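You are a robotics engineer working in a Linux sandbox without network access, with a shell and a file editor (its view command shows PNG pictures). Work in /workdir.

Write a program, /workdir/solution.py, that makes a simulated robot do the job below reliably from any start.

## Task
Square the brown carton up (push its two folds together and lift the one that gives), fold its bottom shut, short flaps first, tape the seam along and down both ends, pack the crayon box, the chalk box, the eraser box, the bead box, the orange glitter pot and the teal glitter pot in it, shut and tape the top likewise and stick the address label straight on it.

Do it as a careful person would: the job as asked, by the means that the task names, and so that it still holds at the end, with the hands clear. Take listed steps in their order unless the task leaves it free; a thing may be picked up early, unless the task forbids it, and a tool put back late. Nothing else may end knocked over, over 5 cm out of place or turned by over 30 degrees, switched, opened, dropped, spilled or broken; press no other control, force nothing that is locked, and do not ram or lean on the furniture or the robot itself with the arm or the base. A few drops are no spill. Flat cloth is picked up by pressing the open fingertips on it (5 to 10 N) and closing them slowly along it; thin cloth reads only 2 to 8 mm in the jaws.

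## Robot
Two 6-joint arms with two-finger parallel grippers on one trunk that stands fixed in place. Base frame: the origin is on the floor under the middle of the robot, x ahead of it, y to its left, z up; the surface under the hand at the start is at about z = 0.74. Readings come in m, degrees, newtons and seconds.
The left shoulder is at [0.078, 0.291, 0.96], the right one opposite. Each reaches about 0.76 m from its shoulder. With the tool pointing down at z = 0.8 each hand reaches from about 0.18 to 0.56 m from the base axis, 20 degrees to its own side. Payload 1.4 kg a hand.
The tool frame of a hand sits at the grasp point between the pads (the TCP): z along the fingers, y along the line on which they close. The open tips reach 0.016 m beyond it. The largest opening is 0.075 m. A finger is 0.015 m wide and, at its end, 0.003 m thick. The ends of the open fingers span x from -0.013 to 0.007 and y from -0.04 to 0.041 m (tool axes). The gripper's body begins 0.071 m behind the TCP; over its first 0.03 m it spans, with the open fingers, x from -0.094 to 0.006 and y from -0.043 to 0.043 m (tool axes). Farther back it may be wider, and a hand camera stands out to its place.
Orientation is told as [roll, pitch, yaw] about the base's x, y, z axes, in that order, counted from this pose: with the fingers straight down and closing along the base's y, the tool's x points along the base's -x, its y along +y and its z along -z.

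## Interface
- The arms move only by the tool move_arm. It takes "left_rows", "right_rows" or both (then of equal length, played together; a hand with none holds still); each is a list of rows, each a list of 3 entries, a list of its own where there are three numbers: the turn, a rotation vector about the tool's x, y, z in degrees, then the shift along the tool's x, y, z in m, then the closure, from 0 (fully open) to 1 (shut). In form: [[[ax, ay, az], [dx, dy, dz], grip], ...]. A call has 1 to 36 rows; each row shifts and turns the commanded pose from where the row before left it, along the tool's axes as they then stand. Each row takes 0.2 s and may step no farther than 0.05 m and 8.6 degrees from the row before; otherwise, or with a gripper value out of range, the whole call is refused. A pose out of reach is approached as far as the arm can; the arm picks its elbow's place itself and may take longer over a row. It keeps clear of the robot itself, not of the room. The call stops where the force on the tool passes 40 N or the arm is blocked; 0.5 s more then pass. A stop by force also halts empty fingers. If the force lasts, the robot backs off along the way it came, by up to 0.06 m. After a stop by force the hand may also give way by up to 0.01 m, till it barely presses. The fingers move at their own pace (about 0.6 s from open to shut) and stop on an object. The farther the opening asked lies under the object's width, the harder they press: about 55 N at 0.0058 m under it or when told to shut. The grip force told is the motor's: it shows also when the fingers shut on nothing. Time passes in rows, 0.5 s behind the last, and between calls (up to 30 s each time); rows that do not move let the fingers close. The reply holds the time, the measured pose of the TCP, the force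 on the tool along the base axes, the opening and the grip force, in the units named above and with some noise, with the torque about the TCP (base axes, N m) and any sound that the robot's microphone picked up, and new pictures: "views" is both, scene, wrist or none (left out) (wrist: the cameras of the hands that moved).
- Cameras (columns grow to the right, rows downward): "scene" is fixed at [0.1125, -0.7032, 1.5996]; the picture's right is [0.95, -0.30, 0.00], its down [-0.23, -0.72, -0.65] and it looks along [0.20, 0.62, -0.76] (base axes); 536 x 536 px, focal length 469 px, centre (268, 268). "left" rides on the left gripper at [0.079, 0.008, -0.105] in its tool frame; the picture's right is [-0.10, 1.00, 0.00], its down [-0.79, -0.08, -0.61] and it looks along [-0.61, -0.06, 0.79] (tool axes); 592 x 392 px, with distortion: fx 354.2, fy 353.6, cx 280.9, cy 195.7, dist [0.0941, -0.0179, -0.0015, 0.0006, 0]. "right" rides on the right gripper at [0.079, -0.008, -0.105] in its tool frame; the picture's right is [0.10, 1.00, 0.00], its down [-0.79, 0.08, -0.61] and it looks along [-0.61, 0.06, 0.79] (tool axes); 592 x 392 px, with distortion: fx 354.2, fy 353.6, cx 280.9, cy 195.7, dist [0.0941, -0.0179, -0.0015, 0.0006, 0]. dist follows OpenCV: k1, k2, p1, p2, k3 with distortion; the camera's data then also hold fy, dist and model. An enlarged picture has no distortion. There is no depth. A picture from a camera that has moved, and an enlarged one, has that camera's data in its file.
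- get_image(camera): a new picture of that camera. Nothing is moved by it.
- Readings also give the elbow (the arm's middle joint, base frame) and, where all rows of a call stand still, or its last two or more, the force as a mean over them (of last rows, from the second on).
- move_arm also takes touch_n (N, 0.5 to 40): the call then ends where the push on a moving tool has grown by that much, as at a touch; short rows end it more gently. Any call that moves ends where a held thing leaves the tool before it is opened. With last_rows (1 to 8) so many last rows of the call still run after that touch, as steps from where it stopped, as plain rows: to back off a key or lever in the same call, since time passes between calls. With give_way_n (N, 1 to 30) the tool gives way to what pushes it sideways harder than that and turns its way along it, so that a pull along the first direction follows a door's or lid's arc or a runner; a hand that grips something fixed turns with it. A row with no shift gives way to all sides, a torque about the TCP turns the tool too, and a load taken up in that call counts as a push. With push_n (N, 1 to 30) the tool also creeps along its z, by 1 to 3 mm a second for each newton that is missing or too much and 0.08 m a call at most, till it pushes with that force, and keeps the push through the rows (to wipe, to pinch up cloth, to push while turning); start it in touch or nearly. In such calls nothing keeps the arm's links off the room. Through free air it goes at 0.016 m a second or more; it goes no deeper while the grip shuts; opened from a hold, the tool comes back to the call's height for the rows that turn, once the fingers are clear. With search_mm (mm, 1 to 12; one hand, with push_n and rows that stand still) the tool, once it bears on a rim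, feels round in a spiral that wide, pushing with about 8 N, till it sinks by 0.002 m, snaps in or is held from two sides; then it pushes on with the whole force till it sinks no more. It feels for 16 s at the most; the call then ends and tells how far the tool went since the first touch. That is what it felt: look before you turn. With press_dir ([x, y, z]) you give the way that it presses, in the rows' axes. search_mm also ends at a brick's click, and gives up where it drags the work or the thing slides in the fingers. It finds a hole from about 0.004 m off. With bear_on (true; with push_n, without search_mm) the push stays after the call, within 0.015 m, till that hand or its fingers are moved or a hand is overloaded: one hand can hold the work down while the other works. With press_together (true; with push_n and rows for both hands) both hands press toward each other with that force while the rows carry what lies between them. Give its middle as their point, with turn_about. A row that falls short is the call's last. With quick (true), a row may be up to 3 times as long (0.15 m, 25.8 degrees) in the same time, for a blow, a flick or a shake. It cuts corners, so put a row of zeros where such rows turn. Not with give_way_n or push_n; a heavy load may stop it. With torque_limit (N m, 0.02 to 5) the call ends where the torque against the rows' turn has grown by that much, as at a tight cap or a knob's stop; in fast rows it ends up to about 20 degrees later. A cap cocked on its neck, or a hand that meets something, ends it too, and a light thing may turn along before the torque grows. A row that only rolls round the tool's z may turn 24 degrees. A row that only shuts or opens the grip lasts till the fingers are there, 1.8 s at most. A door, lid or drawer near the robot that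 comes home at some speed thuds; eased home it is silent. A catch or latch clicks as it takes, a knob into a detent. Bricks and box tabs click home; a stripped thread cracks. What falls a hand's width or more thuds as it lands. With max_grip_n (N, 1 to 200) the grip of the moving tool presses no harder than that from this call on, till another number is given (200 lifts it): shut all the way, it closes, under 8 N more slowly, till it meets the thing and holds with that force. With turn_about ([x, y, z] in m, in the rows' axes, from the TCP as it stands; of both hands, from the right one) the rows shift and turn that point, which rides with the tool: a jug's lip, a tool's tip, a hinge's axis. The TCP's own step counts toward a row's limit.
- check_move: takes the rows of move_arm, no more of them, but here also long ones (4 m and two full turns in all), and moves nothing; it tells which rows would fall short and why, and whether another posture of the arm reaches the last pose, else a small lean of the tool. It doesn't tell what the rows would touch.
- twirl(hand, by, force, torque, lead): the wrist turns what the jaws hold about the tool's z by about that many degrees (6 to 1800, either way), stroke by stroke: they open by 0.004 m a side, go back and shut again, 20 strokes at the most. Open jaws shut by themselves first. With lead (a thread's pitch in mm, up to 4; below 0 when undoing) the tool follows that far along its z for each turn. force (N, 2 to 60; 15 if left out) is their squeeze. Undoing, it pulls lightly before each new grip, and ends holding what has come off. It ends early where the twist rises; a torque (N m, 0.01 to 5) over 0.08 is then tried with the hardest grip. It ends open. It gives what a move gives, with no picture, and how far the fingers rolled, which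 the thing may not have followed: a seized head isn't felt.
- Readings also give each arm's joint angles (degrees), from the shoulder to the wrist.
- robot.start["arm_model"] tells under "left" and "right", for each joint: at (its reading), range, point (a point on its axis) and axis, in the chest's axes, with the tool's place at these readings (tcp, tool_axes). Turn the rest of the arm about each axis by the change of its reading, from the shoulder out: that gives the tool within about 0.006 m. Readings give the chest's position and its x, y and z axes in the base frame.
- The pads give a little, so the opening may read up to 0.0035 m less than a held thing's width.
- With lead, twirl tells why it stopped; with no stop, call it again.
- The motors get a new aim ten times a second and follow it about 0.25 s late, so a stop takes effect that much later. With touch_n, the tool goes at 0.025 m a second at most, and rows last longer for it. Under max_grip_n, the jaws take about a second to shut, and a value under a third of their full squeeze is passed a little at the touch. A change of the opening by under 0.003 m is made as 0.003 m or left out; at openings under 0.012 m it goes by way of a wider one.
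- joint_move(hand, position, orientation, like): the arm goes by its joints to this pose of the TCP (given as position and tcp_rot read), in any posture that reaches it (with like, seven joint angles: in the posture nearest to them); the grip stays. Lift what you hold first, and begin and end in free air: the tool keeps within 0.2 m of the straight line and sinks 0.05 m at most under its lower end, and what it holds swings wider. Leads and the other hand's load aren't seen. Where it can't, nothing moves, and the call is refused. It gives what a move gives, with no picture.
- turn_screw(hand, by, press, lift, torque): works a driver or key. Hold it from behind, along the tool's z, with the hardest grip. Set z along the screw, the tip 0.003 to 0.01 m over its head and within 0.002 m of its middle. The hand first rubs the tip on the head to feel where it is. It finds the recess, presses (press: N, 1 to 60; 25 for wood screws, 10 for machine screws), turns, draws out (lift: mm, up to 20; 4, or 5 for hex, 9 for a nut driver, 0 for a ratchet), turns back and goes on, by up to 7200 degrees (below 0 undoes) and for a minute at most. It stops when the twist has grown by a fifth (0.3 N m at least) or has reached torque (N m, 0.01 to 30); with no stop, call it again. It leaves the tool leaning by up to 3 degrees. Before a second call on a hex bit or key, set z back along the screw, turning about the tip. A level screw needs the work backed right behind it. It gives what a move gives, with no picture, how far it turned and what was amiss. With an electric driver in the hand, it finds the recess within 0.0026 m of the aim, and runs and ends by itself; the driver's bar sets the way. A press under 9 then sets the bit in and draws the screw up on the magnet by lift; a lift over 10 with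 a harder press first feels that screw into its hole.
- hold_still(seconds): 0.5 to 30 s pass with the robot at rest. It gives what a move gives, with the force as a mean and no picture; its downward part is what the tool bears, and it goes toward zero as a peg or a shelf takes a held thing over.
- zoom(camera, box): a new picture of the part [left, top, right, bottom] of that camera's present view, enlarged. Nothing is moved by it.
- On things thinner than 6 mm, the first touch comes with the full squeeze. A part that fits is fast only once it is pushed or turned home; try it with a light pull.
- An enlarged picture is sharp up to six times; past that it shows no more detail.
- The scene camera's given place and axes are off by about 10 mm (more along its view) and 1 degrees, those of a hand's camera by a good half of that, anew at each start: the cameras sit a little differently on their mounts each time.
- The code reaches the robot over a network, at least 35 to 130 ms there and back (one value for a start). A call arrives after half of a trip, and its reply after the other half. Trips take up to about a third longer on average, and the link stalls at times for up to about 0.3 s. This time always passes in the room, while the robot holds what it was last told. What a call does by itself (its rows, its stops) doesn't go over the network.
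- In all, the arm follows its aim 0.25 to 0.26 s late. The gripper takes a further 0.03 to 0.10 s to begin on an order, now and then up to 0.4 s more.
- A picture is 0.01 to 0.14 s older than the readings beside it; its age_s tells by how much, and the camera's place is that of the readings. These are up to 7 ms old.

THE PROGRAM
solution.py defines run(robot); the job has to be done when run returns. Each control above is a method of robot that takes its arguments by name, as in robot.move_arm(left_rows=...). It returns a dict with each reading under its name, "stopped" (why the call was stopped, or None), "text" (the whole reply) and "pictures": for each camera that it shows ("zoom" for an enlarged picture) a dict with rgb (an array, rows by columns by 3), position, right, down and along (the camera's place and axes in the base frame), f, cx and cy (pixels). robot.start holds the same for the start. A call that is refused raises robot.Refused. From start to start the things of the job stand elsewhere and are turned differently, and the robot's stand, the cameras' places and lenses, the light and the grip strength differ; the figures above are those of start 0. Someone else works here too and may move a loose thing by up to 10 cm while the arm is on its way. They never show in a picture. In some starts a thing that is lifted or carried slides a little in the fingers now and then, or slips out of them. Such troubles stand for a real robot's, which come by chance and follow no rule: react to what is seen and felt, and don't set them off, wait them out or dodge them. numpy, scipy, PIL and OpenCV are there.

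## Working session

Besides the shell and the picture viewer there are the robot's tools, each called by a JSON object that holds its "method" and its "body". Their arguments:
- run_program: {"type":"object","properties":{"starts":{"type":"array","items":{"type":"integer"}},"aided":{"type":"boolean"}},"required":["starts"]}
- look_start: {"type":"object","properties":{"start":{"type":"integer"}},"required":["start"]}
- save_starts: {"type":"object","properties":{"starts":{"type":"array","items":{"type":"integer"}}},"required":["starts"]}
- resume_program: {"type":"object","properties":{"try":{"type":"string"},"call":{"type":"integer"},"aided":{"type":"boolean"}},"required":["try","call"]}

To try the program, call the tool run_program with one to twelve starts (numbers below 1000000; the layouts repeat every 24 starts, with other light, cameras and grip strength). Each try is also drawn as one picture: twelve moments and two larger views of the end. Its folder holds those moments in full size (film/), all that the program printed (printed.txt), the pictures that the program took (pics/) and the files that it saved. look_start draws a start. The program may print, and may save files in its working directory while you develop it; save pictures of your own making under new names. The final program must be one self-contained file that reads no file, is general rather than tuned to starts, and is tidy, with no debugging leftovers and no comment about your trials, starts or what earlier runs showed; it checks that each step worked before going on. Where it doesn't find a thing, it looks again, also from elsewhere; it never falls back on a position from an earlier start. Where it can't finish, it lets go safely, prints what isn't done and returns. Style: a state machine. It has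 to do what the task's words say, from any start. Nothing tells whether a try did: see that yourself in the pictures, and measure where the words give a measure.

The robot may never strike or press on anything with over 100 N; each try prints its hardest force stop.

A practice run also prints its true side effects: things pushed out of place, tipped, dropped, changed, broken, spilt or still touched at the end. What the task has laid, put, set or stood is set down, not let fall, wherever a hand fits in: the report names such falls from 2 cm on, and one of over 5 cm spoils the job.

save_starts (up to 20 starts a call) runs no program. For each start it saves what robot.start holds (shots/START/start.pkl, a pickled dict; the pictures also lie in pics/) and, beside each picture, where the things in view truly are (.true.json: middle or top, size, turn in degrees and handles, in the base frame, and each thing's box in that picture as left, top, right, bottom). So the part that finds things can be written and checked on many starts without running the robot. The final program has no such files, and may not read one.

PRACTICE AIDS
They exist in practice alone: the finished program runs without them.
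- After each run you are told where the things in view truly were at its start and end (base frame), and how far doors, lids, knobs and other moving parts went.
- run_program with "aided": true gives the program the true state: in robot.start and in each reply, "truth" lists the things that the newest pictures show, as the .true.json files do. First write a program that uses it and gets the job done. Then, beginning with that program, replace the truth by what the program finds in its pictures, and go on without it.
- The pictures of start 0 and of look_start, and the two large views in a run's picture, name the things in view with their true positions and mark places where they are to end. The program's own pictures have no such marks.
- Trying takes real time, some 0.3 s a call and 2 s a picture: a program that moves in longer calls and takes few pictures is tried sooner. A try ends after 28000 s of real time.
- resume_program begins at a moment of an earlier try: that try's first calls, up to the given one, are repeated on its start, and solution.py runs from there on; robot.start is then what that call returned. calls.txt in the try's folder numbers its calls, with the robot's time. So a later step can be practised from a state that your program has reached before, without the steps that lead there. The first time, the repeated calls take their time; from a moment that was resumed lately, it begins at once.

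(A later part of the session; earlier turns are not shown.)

View /workdir/tmp/scenes0.png

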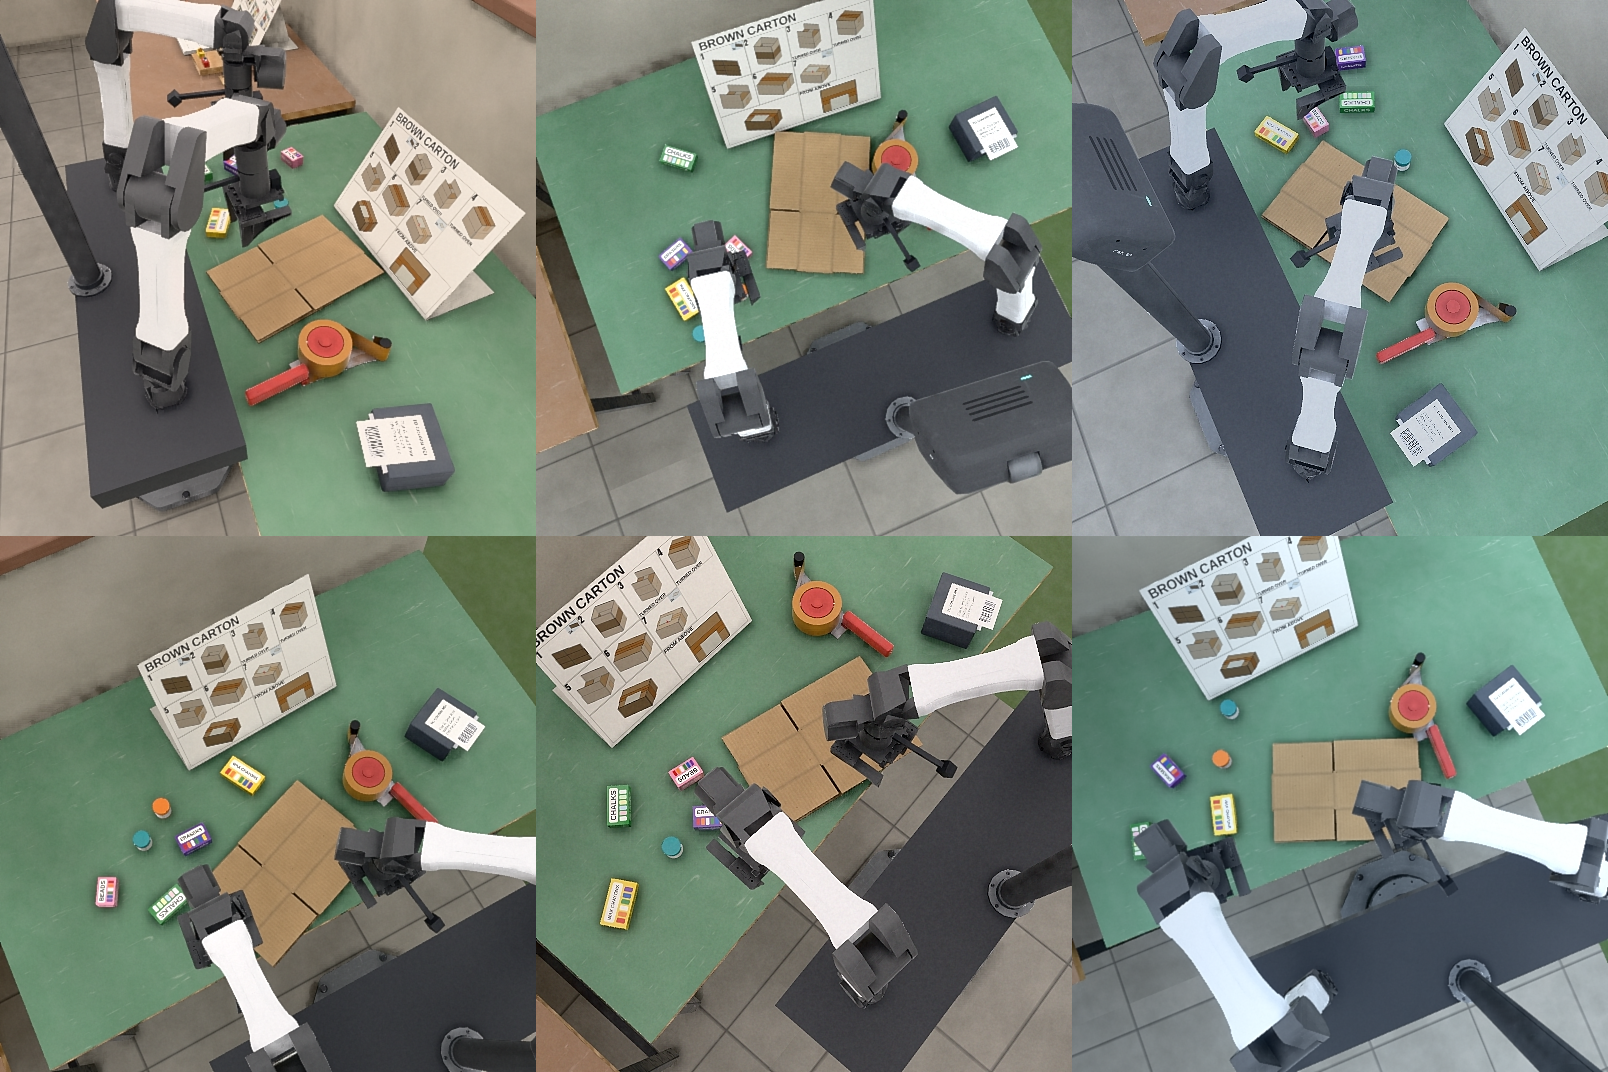

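View /workdir/tmp/scenes1.png

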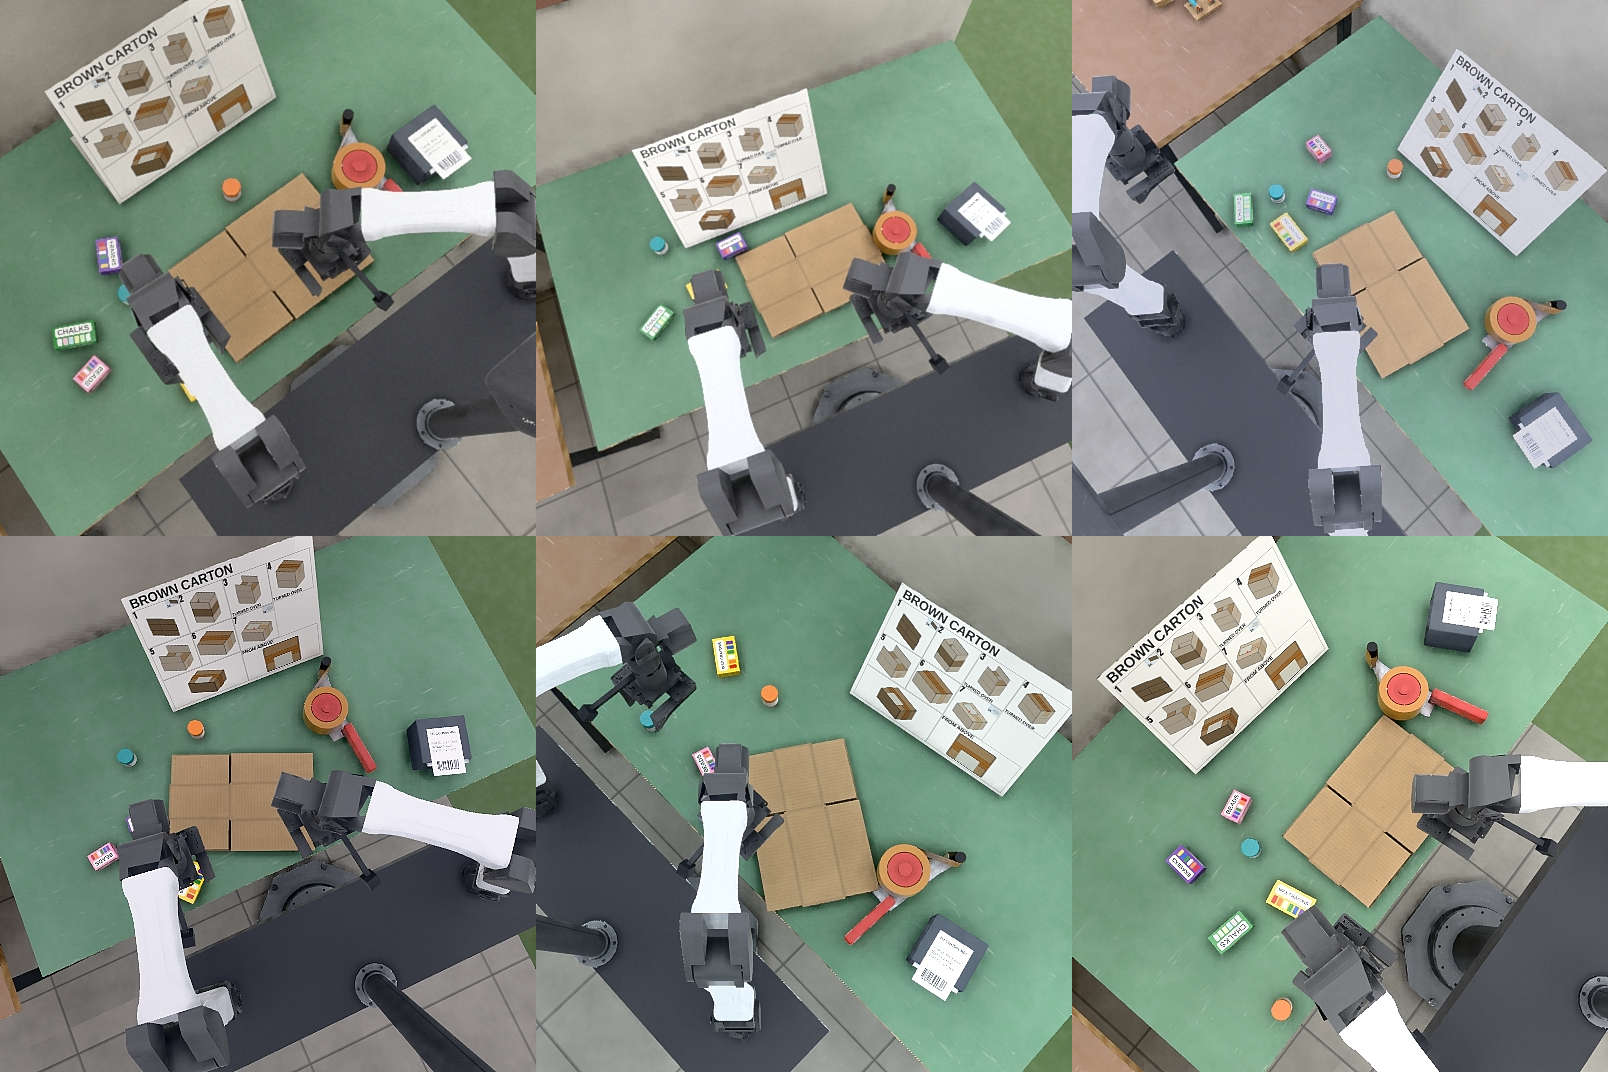

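View /workdir/tmp/scenes2.png

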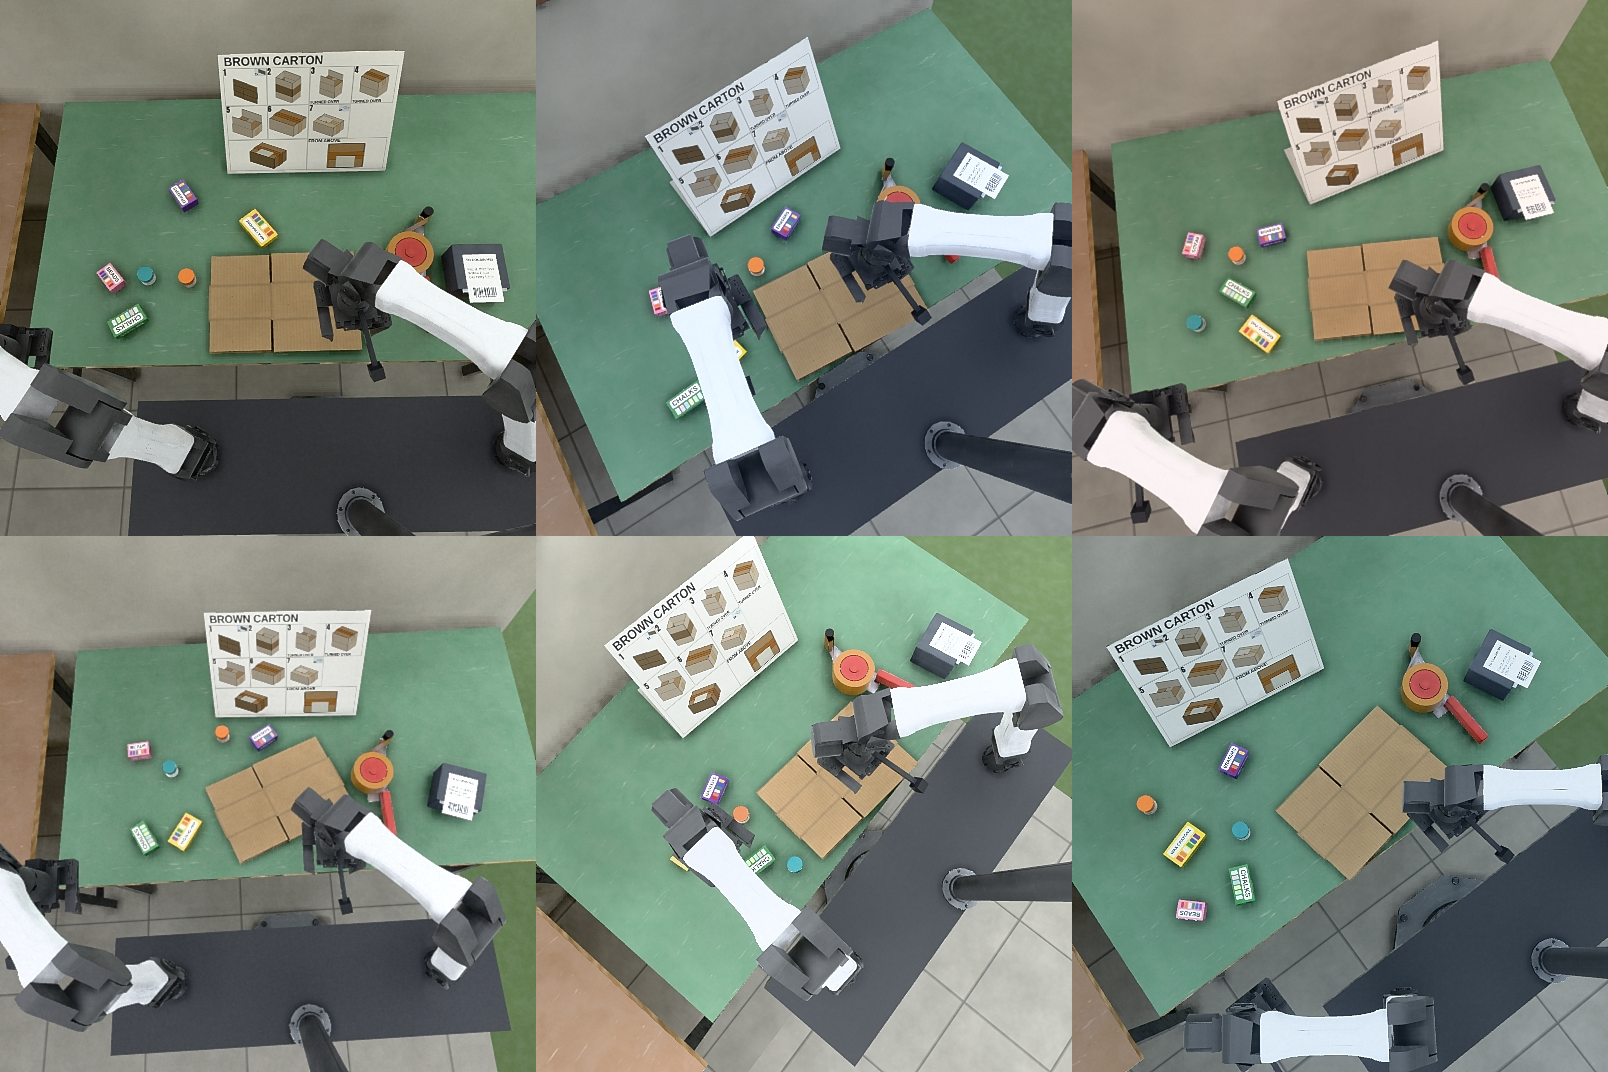

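View /workdir/tmp/scenes3.png

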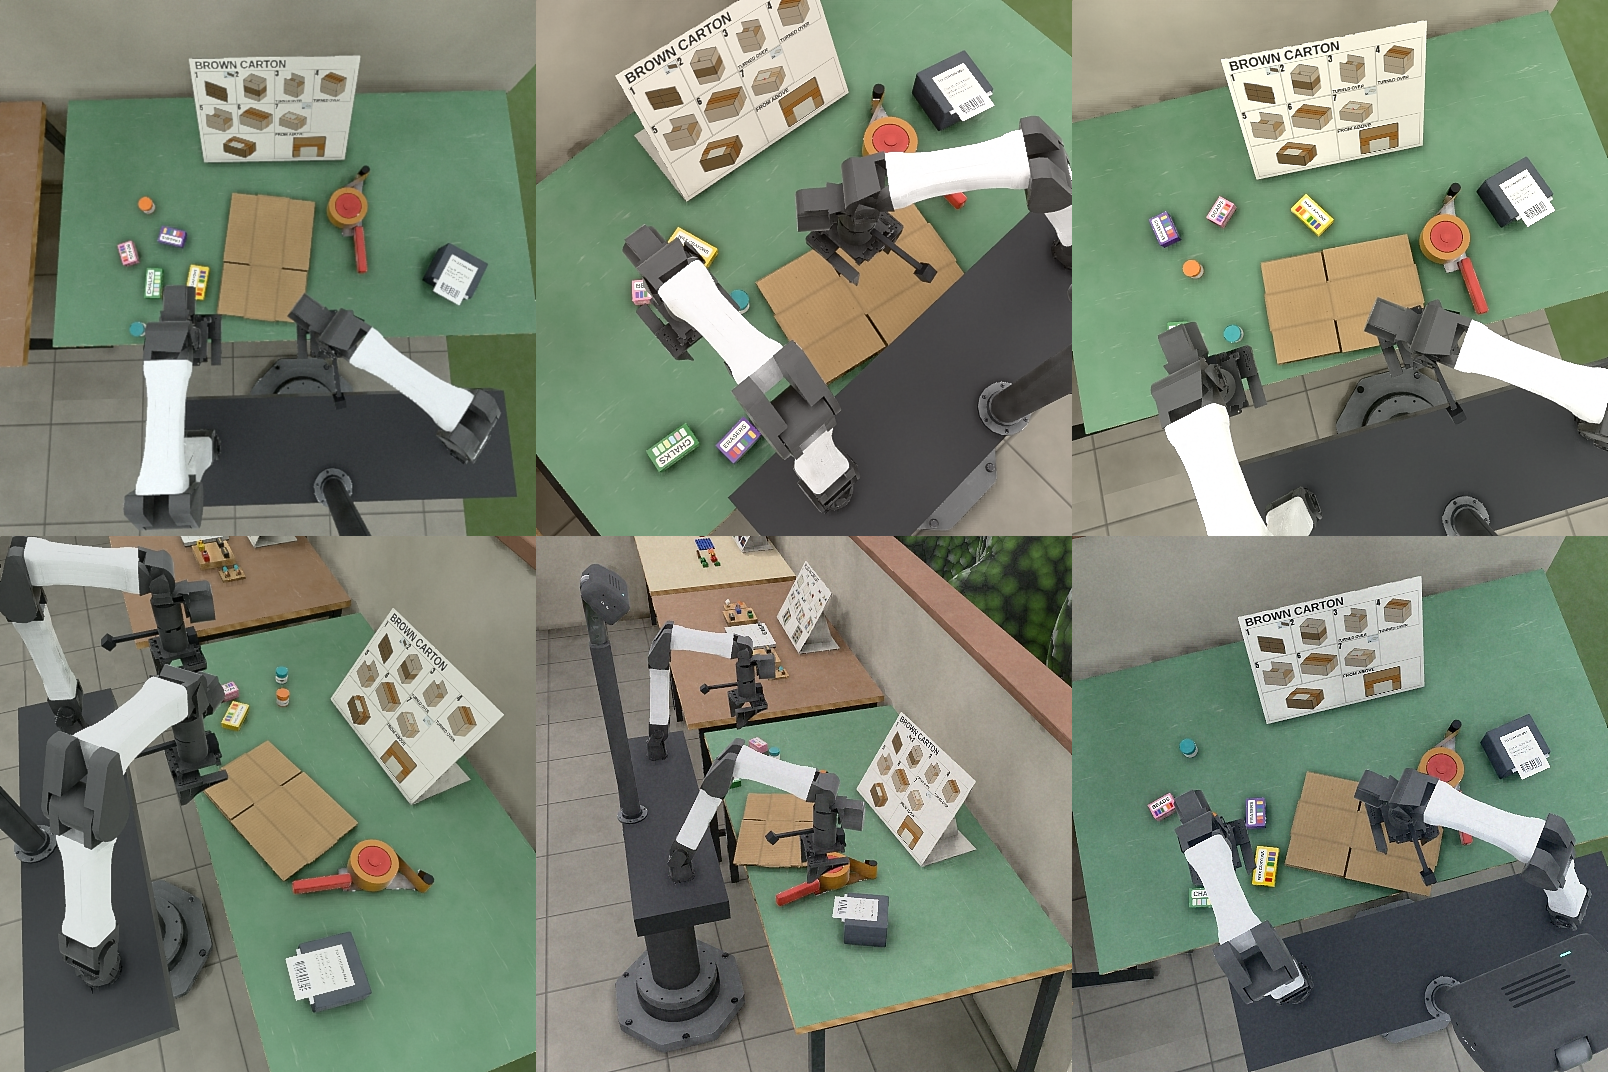

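```bash
cd /workdir; cat > solution.py << 'EOF'
import json
import numpy as np
from PIL import Image
def run(robot):
    print(json.dumps(robot.start.get('truth'), default=str))
    for i, b in enumerate([(210,45,315,145),(300,45,410,145),(215,100,315,180),(295,100,400,180),(370,195,460,300),(430,230,520,315)]):
        r = robot.zoom(camera='scene', box=list(b))
        p = r['pictures']['zoom']
        print({k:(v if k!='rgb' else v.shape) for k,v in p.items()})
        print(r['text'])
EOF
```

```text
(no output)
```

{"method": "run_program", "body": {"starts": [12], "aided": true}}

```text
start 12: the program ran to its end; ended at 1 s after 6 calls; force stops 0; side effects: none; picture: runs/003_start12/film.png
truly, at the start (base frame, m): brown carton middle [0.397, 0.204, 0.742], turned -90.0 degrees; crayon box middle [0.587, 0.189, 0.75], turned 38.0 degrees; brown carton inside top [0.357, 0.204, 0.818], turned -90.0 degrees; chalk box middle [0.353, 0.5, 0.752], turned 122.0 degrees; eraser box middle [0.683, 0.383, 0.754], turned 34.0 degrees; bead box middle [0.46, 0.548, 0.755], turned -141.0 degrees; orange glitter pot middle [0.454, 0.361, 0.761], turned 73.0 degrees; teal glitter pot middle [0.462, 0.461, 0.761], turned 142.0 degrees; address label middle [0.425, -0.325, 0.815], turned -90.0 degrees; brown carton back bottom flap middle [0.314, 0.054, 0.751], turned to 0.0 degrees (shut 90.0, open 0.0); brown carton back wall middle [0.398, 0.054, 0.751], turned to 178.0 degrees (shut 90.0, open 0.0); brown carton front bottom flap middle [0.313, 0.204, 0.742], turned to 0.0 degrees (shut 90.0, open 0.0); brown carton back top flap middle [0.482, 0.055, 0.751], turned to 0.0 degrees (shut 90.0, open 0.0); brown carton left bottom flap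 middle [0.317, 0.234, 0.748], turned to 0.0 degrees (shut 90.0, open 0.0); brown carton left wall middle [0.397, 0.234, 0.748], turned to 2.0 degrees (shut 90.0, open 0.0); red tape gun middle [0.464, -0.186, 0.769], turned 2.0 degrees
truly, at the end (base frame, m): brown carton middle [0.397, 0.204, 0.742], turned -90.0 degrees; crayon box middle [0.587, 0.189, 0.75], turned 38.0 degrees; brown carton inside top [0.357, 0.204, 0.818], turned -90.0 degrees; chalk box middle [0.353, 0.5, 0.752], turned 122.0 degrees; eraser box middle [0.683, 0.383, 0.754], turned 34.0 degrees; bead box middle [0.46, 0.548, 0.755], turned -141.0 degrees; orange glitter pot middle [0.454, 0.361, 0.761], turned 73.0 degrees; teal glitter pot middle [0.462, 0.461, 0.761], turned 142.0 degrees; address label middle [0.425, -0.325, 0.815], turned -90.0 degrees; brown carton back bottom flap middle [0.314, 0.054, 0.751], turned to 0.0 degrees (shut 90.0, open 0.0); brown carton back wall middle [0.398, 0.054, 0.751], turned to 178.0 degrees (shut 90.0, open 0.0); brown carton front bottom flap middle [0.313, 0.204, 0.742], turned to 0.0 degrees (shut 90.0, open 0.0); brown carton back top flap middle [0.482, 0.055, 0.751], turned to 0.0 degrees (shut 90.0, open 0.0); brown carton left bottom flap middle [0.317, 0.234, 0.748], turned to 0.0 degrees (shut 90.0, open 0.0); brown carton left wall middle [0.397, 0.234, 0.748], turned to 2.0 degrees (shut 90.0, open 0.0); red tape gun middle [0.464, -0.186, 0.769], turned 2.0 degrees
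truly, parts that move: brown carton back bottom flap turns from 90 (shut) to 0 (open) degrees: 0 at the start, 0 to 0 on the way, 0 at the end; brown carton back wall turns from 90 (shut) to 0 (open) degrees: 178 at the start, 178 to 178 on the way, 178 at the end; brown carton front bottom flap turns from 90 (shut) to 0 (open) degrees: 0 at the start, 0 to 0 on the way, 0 at the end; brown carton back top flap turns from 90 (shut) to 0 (open) degrees: 0 at the start, 0 to 0 on the way, 0 at the end; brown carton left bottom flap turns from 90 (shut) to 0 (open) degrees: 0 at the start, 0 to 0 on the way, 0 at the end; brown carton left wall turns from 90 (shut) to 0 (open) degrees: 2 at the start, 2 to 2 on the way, 2 at the end
1, 1.0, 0.0], "pivot": [0.443, 0.055, 0.751], "now": 0.0, "shut_open": [90.0, 0.0]}, {"name": "brown carton left bottom flap", "centre": [0.317, 0.234, 0.748], "handles": [[0.287, 0.21, 0.749]], "moves": "turns", "axis": [0.01, -1.0, 0.03], "pivot": [0.355, 0.234, 0.748], "now": 0.0, "shut_open": [90.0, 0.0]}, {"name": "brown carton left wall", "centre": [0.397, 0.234, 0.748], "moves": "turns", "axis": [-1.0, -0.01, 0.0], "pivot": [0.397, 0.159, 0.749], "now": 2.0, "shut_open": [90.0, 0.0]}, {"name": "red tape gun", "centre": [0.464, -0.186, 0.769], "size": [0.307, 0.125, 0.058], "yaw": 2.0, "tilt": 0, "foot_top_z": [0.74, 0.798], "handles": [[0.371, -0.207, 0.769]]}]
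{'position': array([0.1018, 0.1662, 1.8392]), 'right': array([-0.0247, -0.9997,  0.    ]), 'down': array([-0.9472,  0.0234, -0.3198]), 'along': array([ 0.3197, -0.0079, -0.9475]), 'f': 2388.9, 'cx': 296.1, 'cy': 1151.1, 'age_s': 0.093, 'rgb': (536, 536, 3)}
5.10 times; it has an f, cx and cy of its own
{'position': array([0.1018, 0.1662, 1.8392]), 'right': array([-0.0247, -0.9997,  0.    ]), 'down': array([-0.9472,  0.0234, -0.3198]), 'along': array([ 0.3197, -0.0079, -0.9475]), 'f': 2280.4, 'cx': -155.9, 'cy': 1111.0, 'age_s': 0.08, 'rgb': (536, 536, 3)}
4.87 times; it has an f, cx and cy of its own
{'position': array([0.1018, 0.1662, 1.8392]), 'right': array([-0.0247, -0.9997,  0.    ]), 'down': array([-0.9472,  0.0234, -0.3198]), 'along': array([ 0.3197, -0.0079, -0.9475]), 'f': 2508.4, 'cx': 284.1, 'cy': 954.1, 'age_s': 0.077, 'rgb': (536, 536, 3)}
5.36 times; it has an f, cx and cy of its own
{'position': array([0.1018, 0.1662, 1.8392]), 'right': array([-0.0247, -0.9997,  0.    ]), 'down': array([-0.9472,  0.0234, -0.3198]), 'along': array([ 0.3197, -0.0079, -0.9475]), 'f': 2388.9, 'cx': -137.8, 'cy': 921.4, 'age_s': 0.074, 'rgb': (536, 536, 3)}
5.10 times; it has an f, cx and cy of its own
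{'position': array([0.1018, 0.1662, 1.8392]), 'right': array([-0.0247, -0.9997,  0.    ]), 'down': array([-0.9472,  0.0234, -0.3198]), 'along': array([ 0.3197, -0.0079, -0.9475]), 'f': 2388.9, 'cx': -482.4, 'cy': 372.6, 'age_s': 0.061, 'rgb': (536, 536, 3)}
5.10 times; it has an f, cx and cy of its own
{'position': array([0.1018, 0.1662, 1.8392]), 'right': array([-0.0247, -0.9997,  0.    ]), 'down': array([-0.9472,  0.0234, -0.3198]), 'along': array([ 0.3197, -0.0079, -0.9475]), 'f': 2787.1, 'cx': -964.8, 'cy': 241.2, 'age_s': 0.057, 'rgb': (536, 536, 3)}
5.96 times; it has an f, cx and cy of its own
```

```bash
cd /workdir; ls runs/003_start12 runs/003_start12/*/; cat runs/003_start12/calls.txt; python3 -c "
from PIL import Image
import glob
fs=sorted(glob.glob('runs/003_start12/pics/*zoom*.png'))
W=Image.new('RGB',(536*3,536*2))
for i,f in enumerate(fs): W.paste(Image.open(f),((i%3)*536,(i//3)*536))
W.save('tmp/z.png')
"
```

```text
runs/003_start12:
calls.txt
film
film.png
pics
printed.txt
solution.py

runs/003_start12/film/:
00_0s.png
01_0s.png
02_0s.png
03_0s.png
04_0s.png
05_0s.png
06_1s.png
07_1s.png
08_1s.png
09_1s.png
10_1s.png
11_1s.png

runs/003_start12/pics/:
000_left.json
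000_left.png
000_right.json
000_right.png
000_scene.json
000_scene.png
001_zoom.json
001_zoom.png
002_zoom.json
002_zoom.png
003_zoom.json
003_zoom.png
004_zoom.json
004_zoom.png
005_zoom.json
005_zoom.png
006_zoom.json
006_zoom.png
1 0.1 s zoom
2 0.2 s zoom
3 0.3 s zoom
4 0.5 s zoom
5 0.6 s zoom
6 0.7 s zoom
```

View /workdir/tmp/z.png

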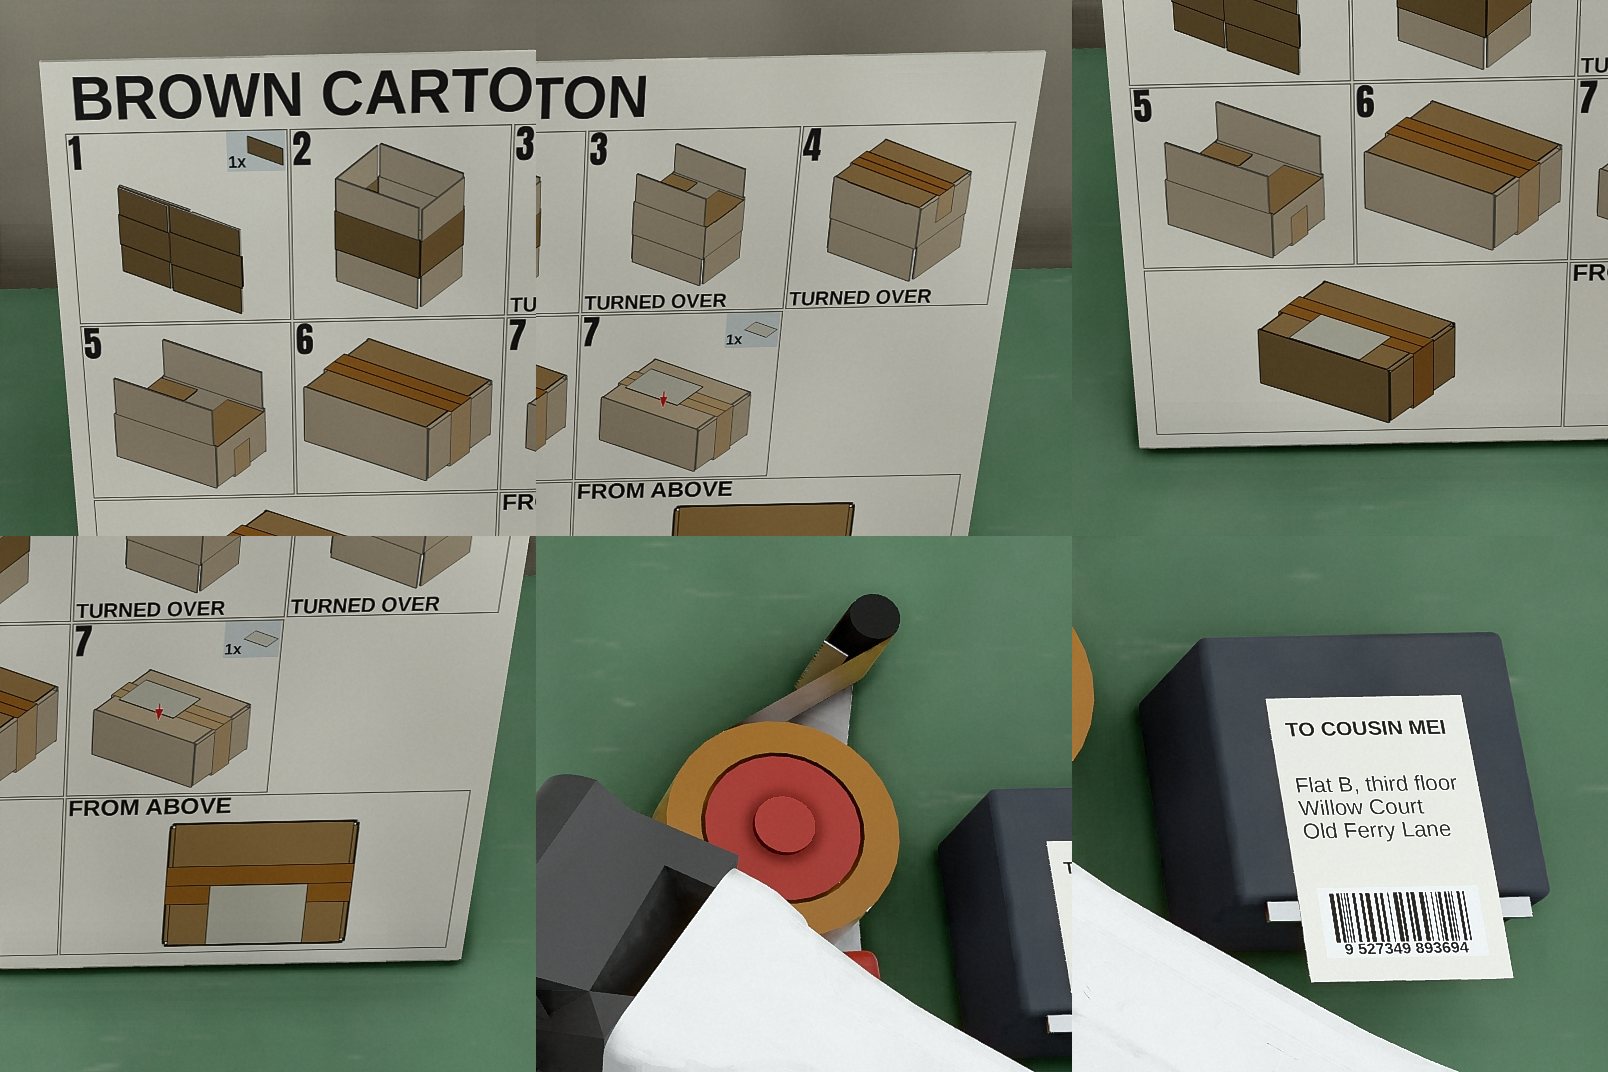

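View /workdir/runs/003_start12/film.png

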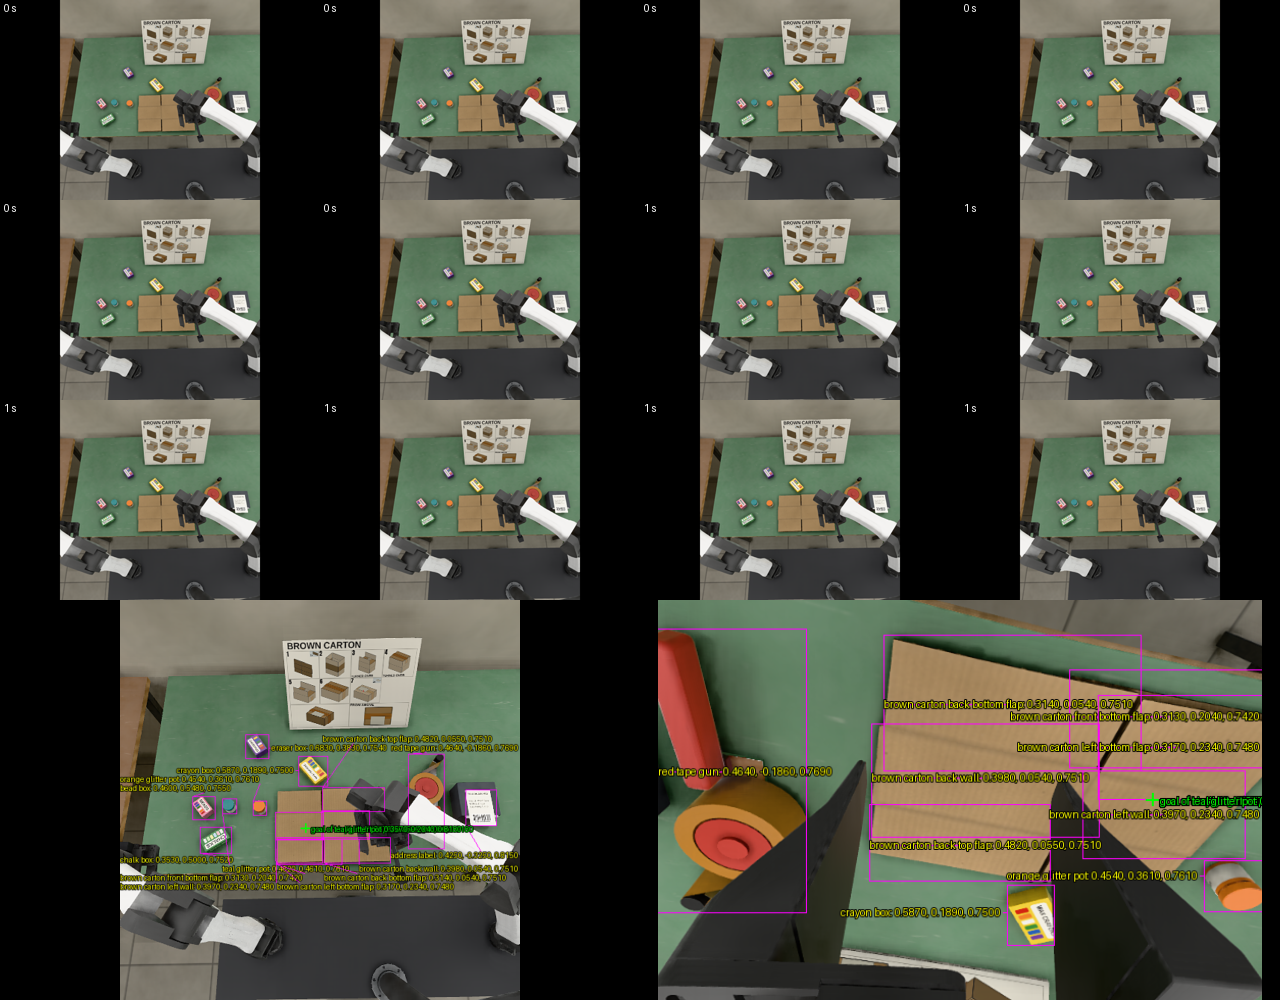

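```bash
cd /workdir; pip list 2>/dev/null | head -40; python3 --version; which gcc g++ cc; python3 -c "
import pickle, numpy as np
np.set_printoptions(precision=4,suppress=True)
from scipy.spatial.transform import Rotation as Ro
for s in [0,12,22]:
  d=pickle.load(open(f'shots/{s}/start.pkl','rb'))
  print(s,d['chest position'],d['left_joint angles'],d['right_joint angles'])
  for h in ['left','right']:
    m=d['arm_model'][h]
    idx=[0,1,3,4,5,6]
    P=np.array(m['point'])[idx];A=np.array(m['axis'])[idx];q=np.array(m['at'])[idx]
    tcp=np.array(m['tcp']);Rt=np.array(m['tool_axes']).T
    ref=np.array([0,0,90,0,90,0.])
    # undo to reference
    for i in range(6):
        R=Ro.from_rotvec(A[i]/np.linalg.norm(A[i])*np.radians(ref[i]-q[i])).as_matrix()
        for j in range(i+1,6):
            P[j]=P[i]+R@(P[j]-P[i]);A[j]=R@A[j]
        tcp=P[i]+R@(tcp-P[i]);Rt=R@Rt
    if s==0: print(h);print(np.c_[P,A]);print(tcp);print(Rt)
    else: print(h,tcp)
"

```

```text
Python 3.13.15
0 [-0.0, -0.0002, 0.96] [26.3, 7.3, 0.0, 90.8, 81.2, 89.8, 25.5] [45.1, 17.9, 0.0, 89.6, 71.9, 90.5, 43.9]
left
[[ 0.06    0.3    -0.0409  0.      0.     -1.    ]
 [ 0.08    0.2999  0.      0.0001  1.      0.    ]
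 [ 0.08    0.3     0.264   0.0001  1.     -0.    ]
 [ 0.325   0.3     0.324   0.0001  1.     -0.    ]
 [ 0.399   0.3     0.3635 -0.     -0.      1.    ]
 [ 0.4343  0.3     0.324  -1.      0.0001 -0.    ]]
[0.5653 0.3    0.28  ]
[[-0.      0.      1.    ]
 [ 0.      1.     -0.0001]
 [-1.      0.      0.    ]]
right
[[ 0.06   -0.3    -0.0409  0.      0.      1.    ]
 [ 0.08   -0.3     0.     -0.      1.      0.    ]
 [ 0.08   -0.3     0.264  -0.      1.     -0.    ]
 [ 0.3251 -0.3     0.324  -0.      1.     -0.    ]
 [ 0.3991 -0.3     0.3635 -0.      0.0001 -1.    ]
 [ 0.4344 -0.3     0.324   1.      0.     -0.0001]]
[ 0.5654 -0.3     0.28  ]
[[-0.0001 -0.      1.    ]
 [ 0.0001  1.      0.    ]
 [-1.      0.0001 -0.0001]]
12 [-0.0002, -0.0, 0.9599] [-62.2, 20.2, 0.0, 86.7, 71.8, 90.8, -61.3] [50.9, 29.3, 0.0, 73.1, 76.9, 88.8, 49.7]
left [0.5654 0.2999 0.2801]
right [ 0.5653 -0.3     0.28  ]
22 [-0.0, -0.0001, 0.9598] [11.8, 7.4, 0.0, 94.3, 77.6, 89.1, 11.2] [-26.3, 24.0, 0.0, 81.4, 73.5, 91.3, -25.4]
left [0.5653 0.3    0.28  ]
right [ 0.5653 -0.3001  0.2799]which: no gcc in (/usr/local/sbin:/usr/local/bin:/usr/sbin:/usr/bin:/sbin:/bin)
which: no g++ in (/usr/local/sbin:/usr/local/bin:/usr/sbin:/usr/bin:/sbin:/bin)
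which: no cc in (/usr/local/sbin:/usr/local/bin:/usr/sbin:/usr/bin:/sbin:/bin)
```

```bash
cd /workdir; python3 -c "
import pkgutil; print([m.name for m in pkgutil.iter_modules() if 'site-packages' in str(m.module_finder)])"
mkdir -p src dev; cat > src/kin.py << 'EOF'
import numpy as np
from scipy.spatial.transform import Rotation

X, Y, Z = np.eye(3)
HANDS = ("left", "right")
SIDE = {"left": 1.0, "right": -1.0}
DOWN = np.diag([-1.0, 1.0, -1.0])
LIMITS = np.array([[-148, 173], [-88, 118], [2, 175], [-88, 88], [2, 178], [-118, 118]], float)


def vec(*a):
    return np.array(a, float)


def unit(v):
    return np.asarray(v, float) / (np.linalg.norm(v) + 1e-12)


def rot(axis, deg):
    return Rotation.from_rotvec(unit(axis) * np.radians(deg)).as_matrix()


def rotvec(R):
    return np.degrees(Rotation.from_matrix(R).as_rotvec())


def from_rotvec(v):
    return Rotation.from_rotvec(np.radians(v)).as_matrix()


def rpy_to_matrix(rpy):
    return Rotation.from_euler("xyz", rpy, degrees=True).as_matrix() @ DOWN


def matrix_to_rpy(R):
    return Rotation.from_matrix(R @ DOWN).as_euler("xyz", degrees=True)


def frame(z, x=None, y=None):
    """Tool axes from the fingers' direction and a hint for one other axis."""
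    z = unit(z)
    if x is not None:
        y = unit(np.cross(z, x))
    else:
        y = unit(np.asarray(y, float) - np.dot(y, z) * z)
    return np.column_stack([np.cross(y, z), y, z])


def forward(hand, q):
    """Tool pose, and a point on and the axis of each joint."""
    s = SIDE[hand]
    points = np.array([[.06, .3 * s, .919], [.08, .3 * s, .96], [.08, .3 * s, 1.224],
                       [.325, .3 * s, 1.284], [.399, .3 * s, 1.284], [.4343, .3 * s, 1.284],
                       [.5653, .3 * s, 1.24]])
    axes = np.array([[0, 0, -s], [0, 1, 0], [0, 1, 0], [0, 1, 0], [0, 0, s], [-s, 0, 0]], float)
    R = vec([0, 0, 1], [0, 1, 0], [-1, 0, 0])
    for i, angle in enumerate(np.asarray(q, float) - (0, 0, 90, 0, 90, 0)):
        turn = rot(axes[i], angle)
        points[i + 1:] = points[i] + (points[i + 1:] - points[i]) @ turn.T
        axes[i + 1:] = axes[i + 1:] @ turn.T
        R = turn @ R
    return points[6], R, points[:6], axes


def inverse(hand, p, R):
    """Joint angles for a tool pose (elbow up), and the degrees left to the nearest joint limit."""
    s = SIDE[hand]
    wrist = p - 0.1663 * R[:, 2] - 0.044 * R[:, 0] - vec(.06, .3 * s, .96)
    pan = np.arctan2(wrist[1], wrist[0])
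    out, normal = vec(np.cos(pan), np.sin(pan), 0), vec(-np.sin(pan), np.cos(pan), 0)
    link = unit(R[:, 2] - (R[:, 2] @ normal) * normal)
    pitch = np.arctan2(-link[2], link @ out)
    joint = wrist - 0.074 * link - 0.02 * out
    r, h = joint @ out, joint[2]
    upper, fore, crank = 0.264, np.hypot(.245, .06), np.arctan2(.06, .245)
    c = (r * r + h * h - upper ** 2 - fore ** 2) / (2 * upper * fore)
    bend = np.arccos(np.clip(c, -1, 1))
    q2 = np.arctan2(r, h) - np.arctan2(fore * np.sin(bend), upper + fore * np.cos(bend))
    q3 = bend + crank
    q4 = (pitch - q2 - (q3 - np.pi / 2) + np.pi) % (2 * np.pi) - np.pi
    q5 = np.pi / 2 + s * np.arctan2(R[:, 2] @ normal, R[:, 2] @ link)
    under = np.cross(link, normal) * -1
    q6 = -s * np.arctan2(np.cross(under, R[:, 0]) @ R[:, 2], under @ R[:, 0])
    q = np.degrees([-s * pan, q2, q3, q4, q5, q6])
    margin = min((q - LIMITS[:, 0]).min(), (LIMITS[:, 1] - q).min(), np.degrees(bend) - 12)
    if c > 1:
        margin = min(margin, -12 - 100 * (c - 1))
    return q, margin
EOF
python3 -c "
import sys,pickle; sys.path.insert(0,'src')
from kin import *
np.set_printoptions(precision=3,suppress=True)
for s in [0,12,22]:
  d=pickle.load(open(f'shots/{s}/start.pkl','rb'))
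  for h in HANDS:
    q=np.delete(d[h+'_joint angles'],2)
    p,R,_,_=forward(h,q)
    print(p-d[h+'_position'],rotvec(R.T@rpy_to_matrix(d[h+'_tcp_rot'])),inverse(h,p,R)[0]-q)
rng=np.random.default_rng(0)
e=[]
for i in range(300):
  for h in HANDS:
    q=np.array([rng.uniform(-90,90),rng.uniform(0,80),rng.uniform(30,130),rng.uniform(-80,80),rng.uniform(10,170),rng.uniform(-110,110)])
    p,R,_,_=forward(h,q); e.append(np.abs(inverse(h,p,R)[0]-q).max())
print(np.percentile(e,[50,90,95,100]))
"

```

```text
['OpenGL', 'PIL', 'absl', 'etils', 'fsspec', 'glfw', 'importlib_resources', 'mujoco', 'numpy', 'scipy', 'typing_extensions', 'zipp']
[-0. -0. -0.] [ 0.018 -0.054  0.002] [-0. -0.  0. -0.  0. -0.]
[-0.  0. -0.] [-0.043 -0.021  0.097] [-0. -0.  0. -0.  0. -0.]
[ 0. -0. -0.] [-0.076  0.022  0.011] [ 0. -0.  0. -0.  0.  0.]
[-0.  0.  0.] [0.11  0.037 0.013] [-0. -0.  0. -0. -0. -0.]
[-0.  0. -0.] [-0.019 -0.088  0.001] [-0. -0.  0. -0.  0. -0.]
[ 0. -0. -0.] [-0.046 -0.064 -0.004] [ 0. -0.  0. -0.  0.  0.]
[0. 0. 0. 0.]
```

```bash
cd /workdir; python3 -c "import mujoco; print(mujoco.__version__)"; cat > dev/build.sh << 'EOF'
#!/bin/bash
# usage: dev/build.sh file1 file2 ... ; joins them into solution.py
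cd /workdir; cat "$@" | grep -v '^from \(kin\|motion\|vision\|devlib\) import' > solution.py; python3 -m py_compile solution.py
EOF
chmod +x dev/build.sh
cat > dev/e1.py << 'EOF'
import time, json
np.set_printoptions(precision=4, suppress=True, linewidth=200)
def pose(r,h): return np.array(r[h+'_position']), rpy_to_matrix(r[h+'_tcp_rot'])
def rows_to(p0,R0,p1,R1,g,step=0.04,ang=8):
    rv=rotvec(R0.T@R1); n=int(max(1,np.ceil(np.linalg.norm(p1-p0)/step),np.ceil(np.linalg.norm(rv)/ang)))
    rows=[];R=R0
    for i in range(n):
        rows.append([list(rv/n),list(R.T@(p1-p0)/n),g]); R=R@from_rotvec(rv/n)
    return rows
def run(robot):
    r=robot.start
    cmd={h:pose(r,h) for h in HANDS}
    def rep(h,r,tag):
        p,R=pose(r,h)
        print(tag,h,'t',r['clock'],'err',(p-cmd[h][0])*1000,rotvec(R@cmd[h][1].T),'F',r[h+'_wrist_force'],r['stopped'],'wall %.1f'%(time.time()-t0))
    t0=time.time()
    def go(h,p,R,g=0,**k):
        rows=rows_to(*cmd[h],p,R,g)
        r=robot.move_arm(**{h+'_rows':rows},**k); cmd[h]=(p,R); rep(h,r,'go%d'%len(rows)); return r
    for i in range(3):
        r=robot.move_arm(right_rows=[[[0,0,0],[0,0,0],0]]); rep('right',r,'zero')
    print(r['text'])
    r=go('right',vec(.45,-.18,.95),DOWN,views='both')
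    print(r['text'])
    for i in range(3):
        r=robot.move_arm(right_rows=[[[0,0,0],[0,0,0],0]]); rep('right',r,'zero')
    for i in range(3):
        go('right',vec(.45,-.18,.90),DOWN)
        go('right',vec(.45,-.18,.95),DOWN)
    for i in range(5):
        go('right',vec(.45,-.18+.002*(i+1),.95),DOWN)
    for i in range(5):
        go('right',vec(.45,-.17,.95+.002*(i+1)),DOWN)
    go('right',vec(.56,-.18,.87),DOWN,views='wrist')
    go('right',vec(.56,-.13,.85),rot(Z,-60)@DOWN,views='wrist')
    go('right',vec(.55,-.22,.85),rot(Z,70)@DOWN,views='wrist')
    go('right',vec(.40,-.20,.87),DOWN,views='wrist')
    go('right',vec(.37,-.33,.88),DOWN,views='wrist')
    go('right',vec(.40,-.1,1.0),DOWN)
    r=go('left',vec(.35,.35,1.0),DOWN)
    r=go('left',vec(.40,.25,.85),DOWN,views='both')
    print(robot.check_move(left_rows=[[[0,0,0],[0,0,.5],0]])['text'])
    print(robot.hold_still(seconds=10)['text'],time.time()-t0)
EOF
dev/build.sh src/kin.py dev/e1.py
```

```text
3.10.0
```

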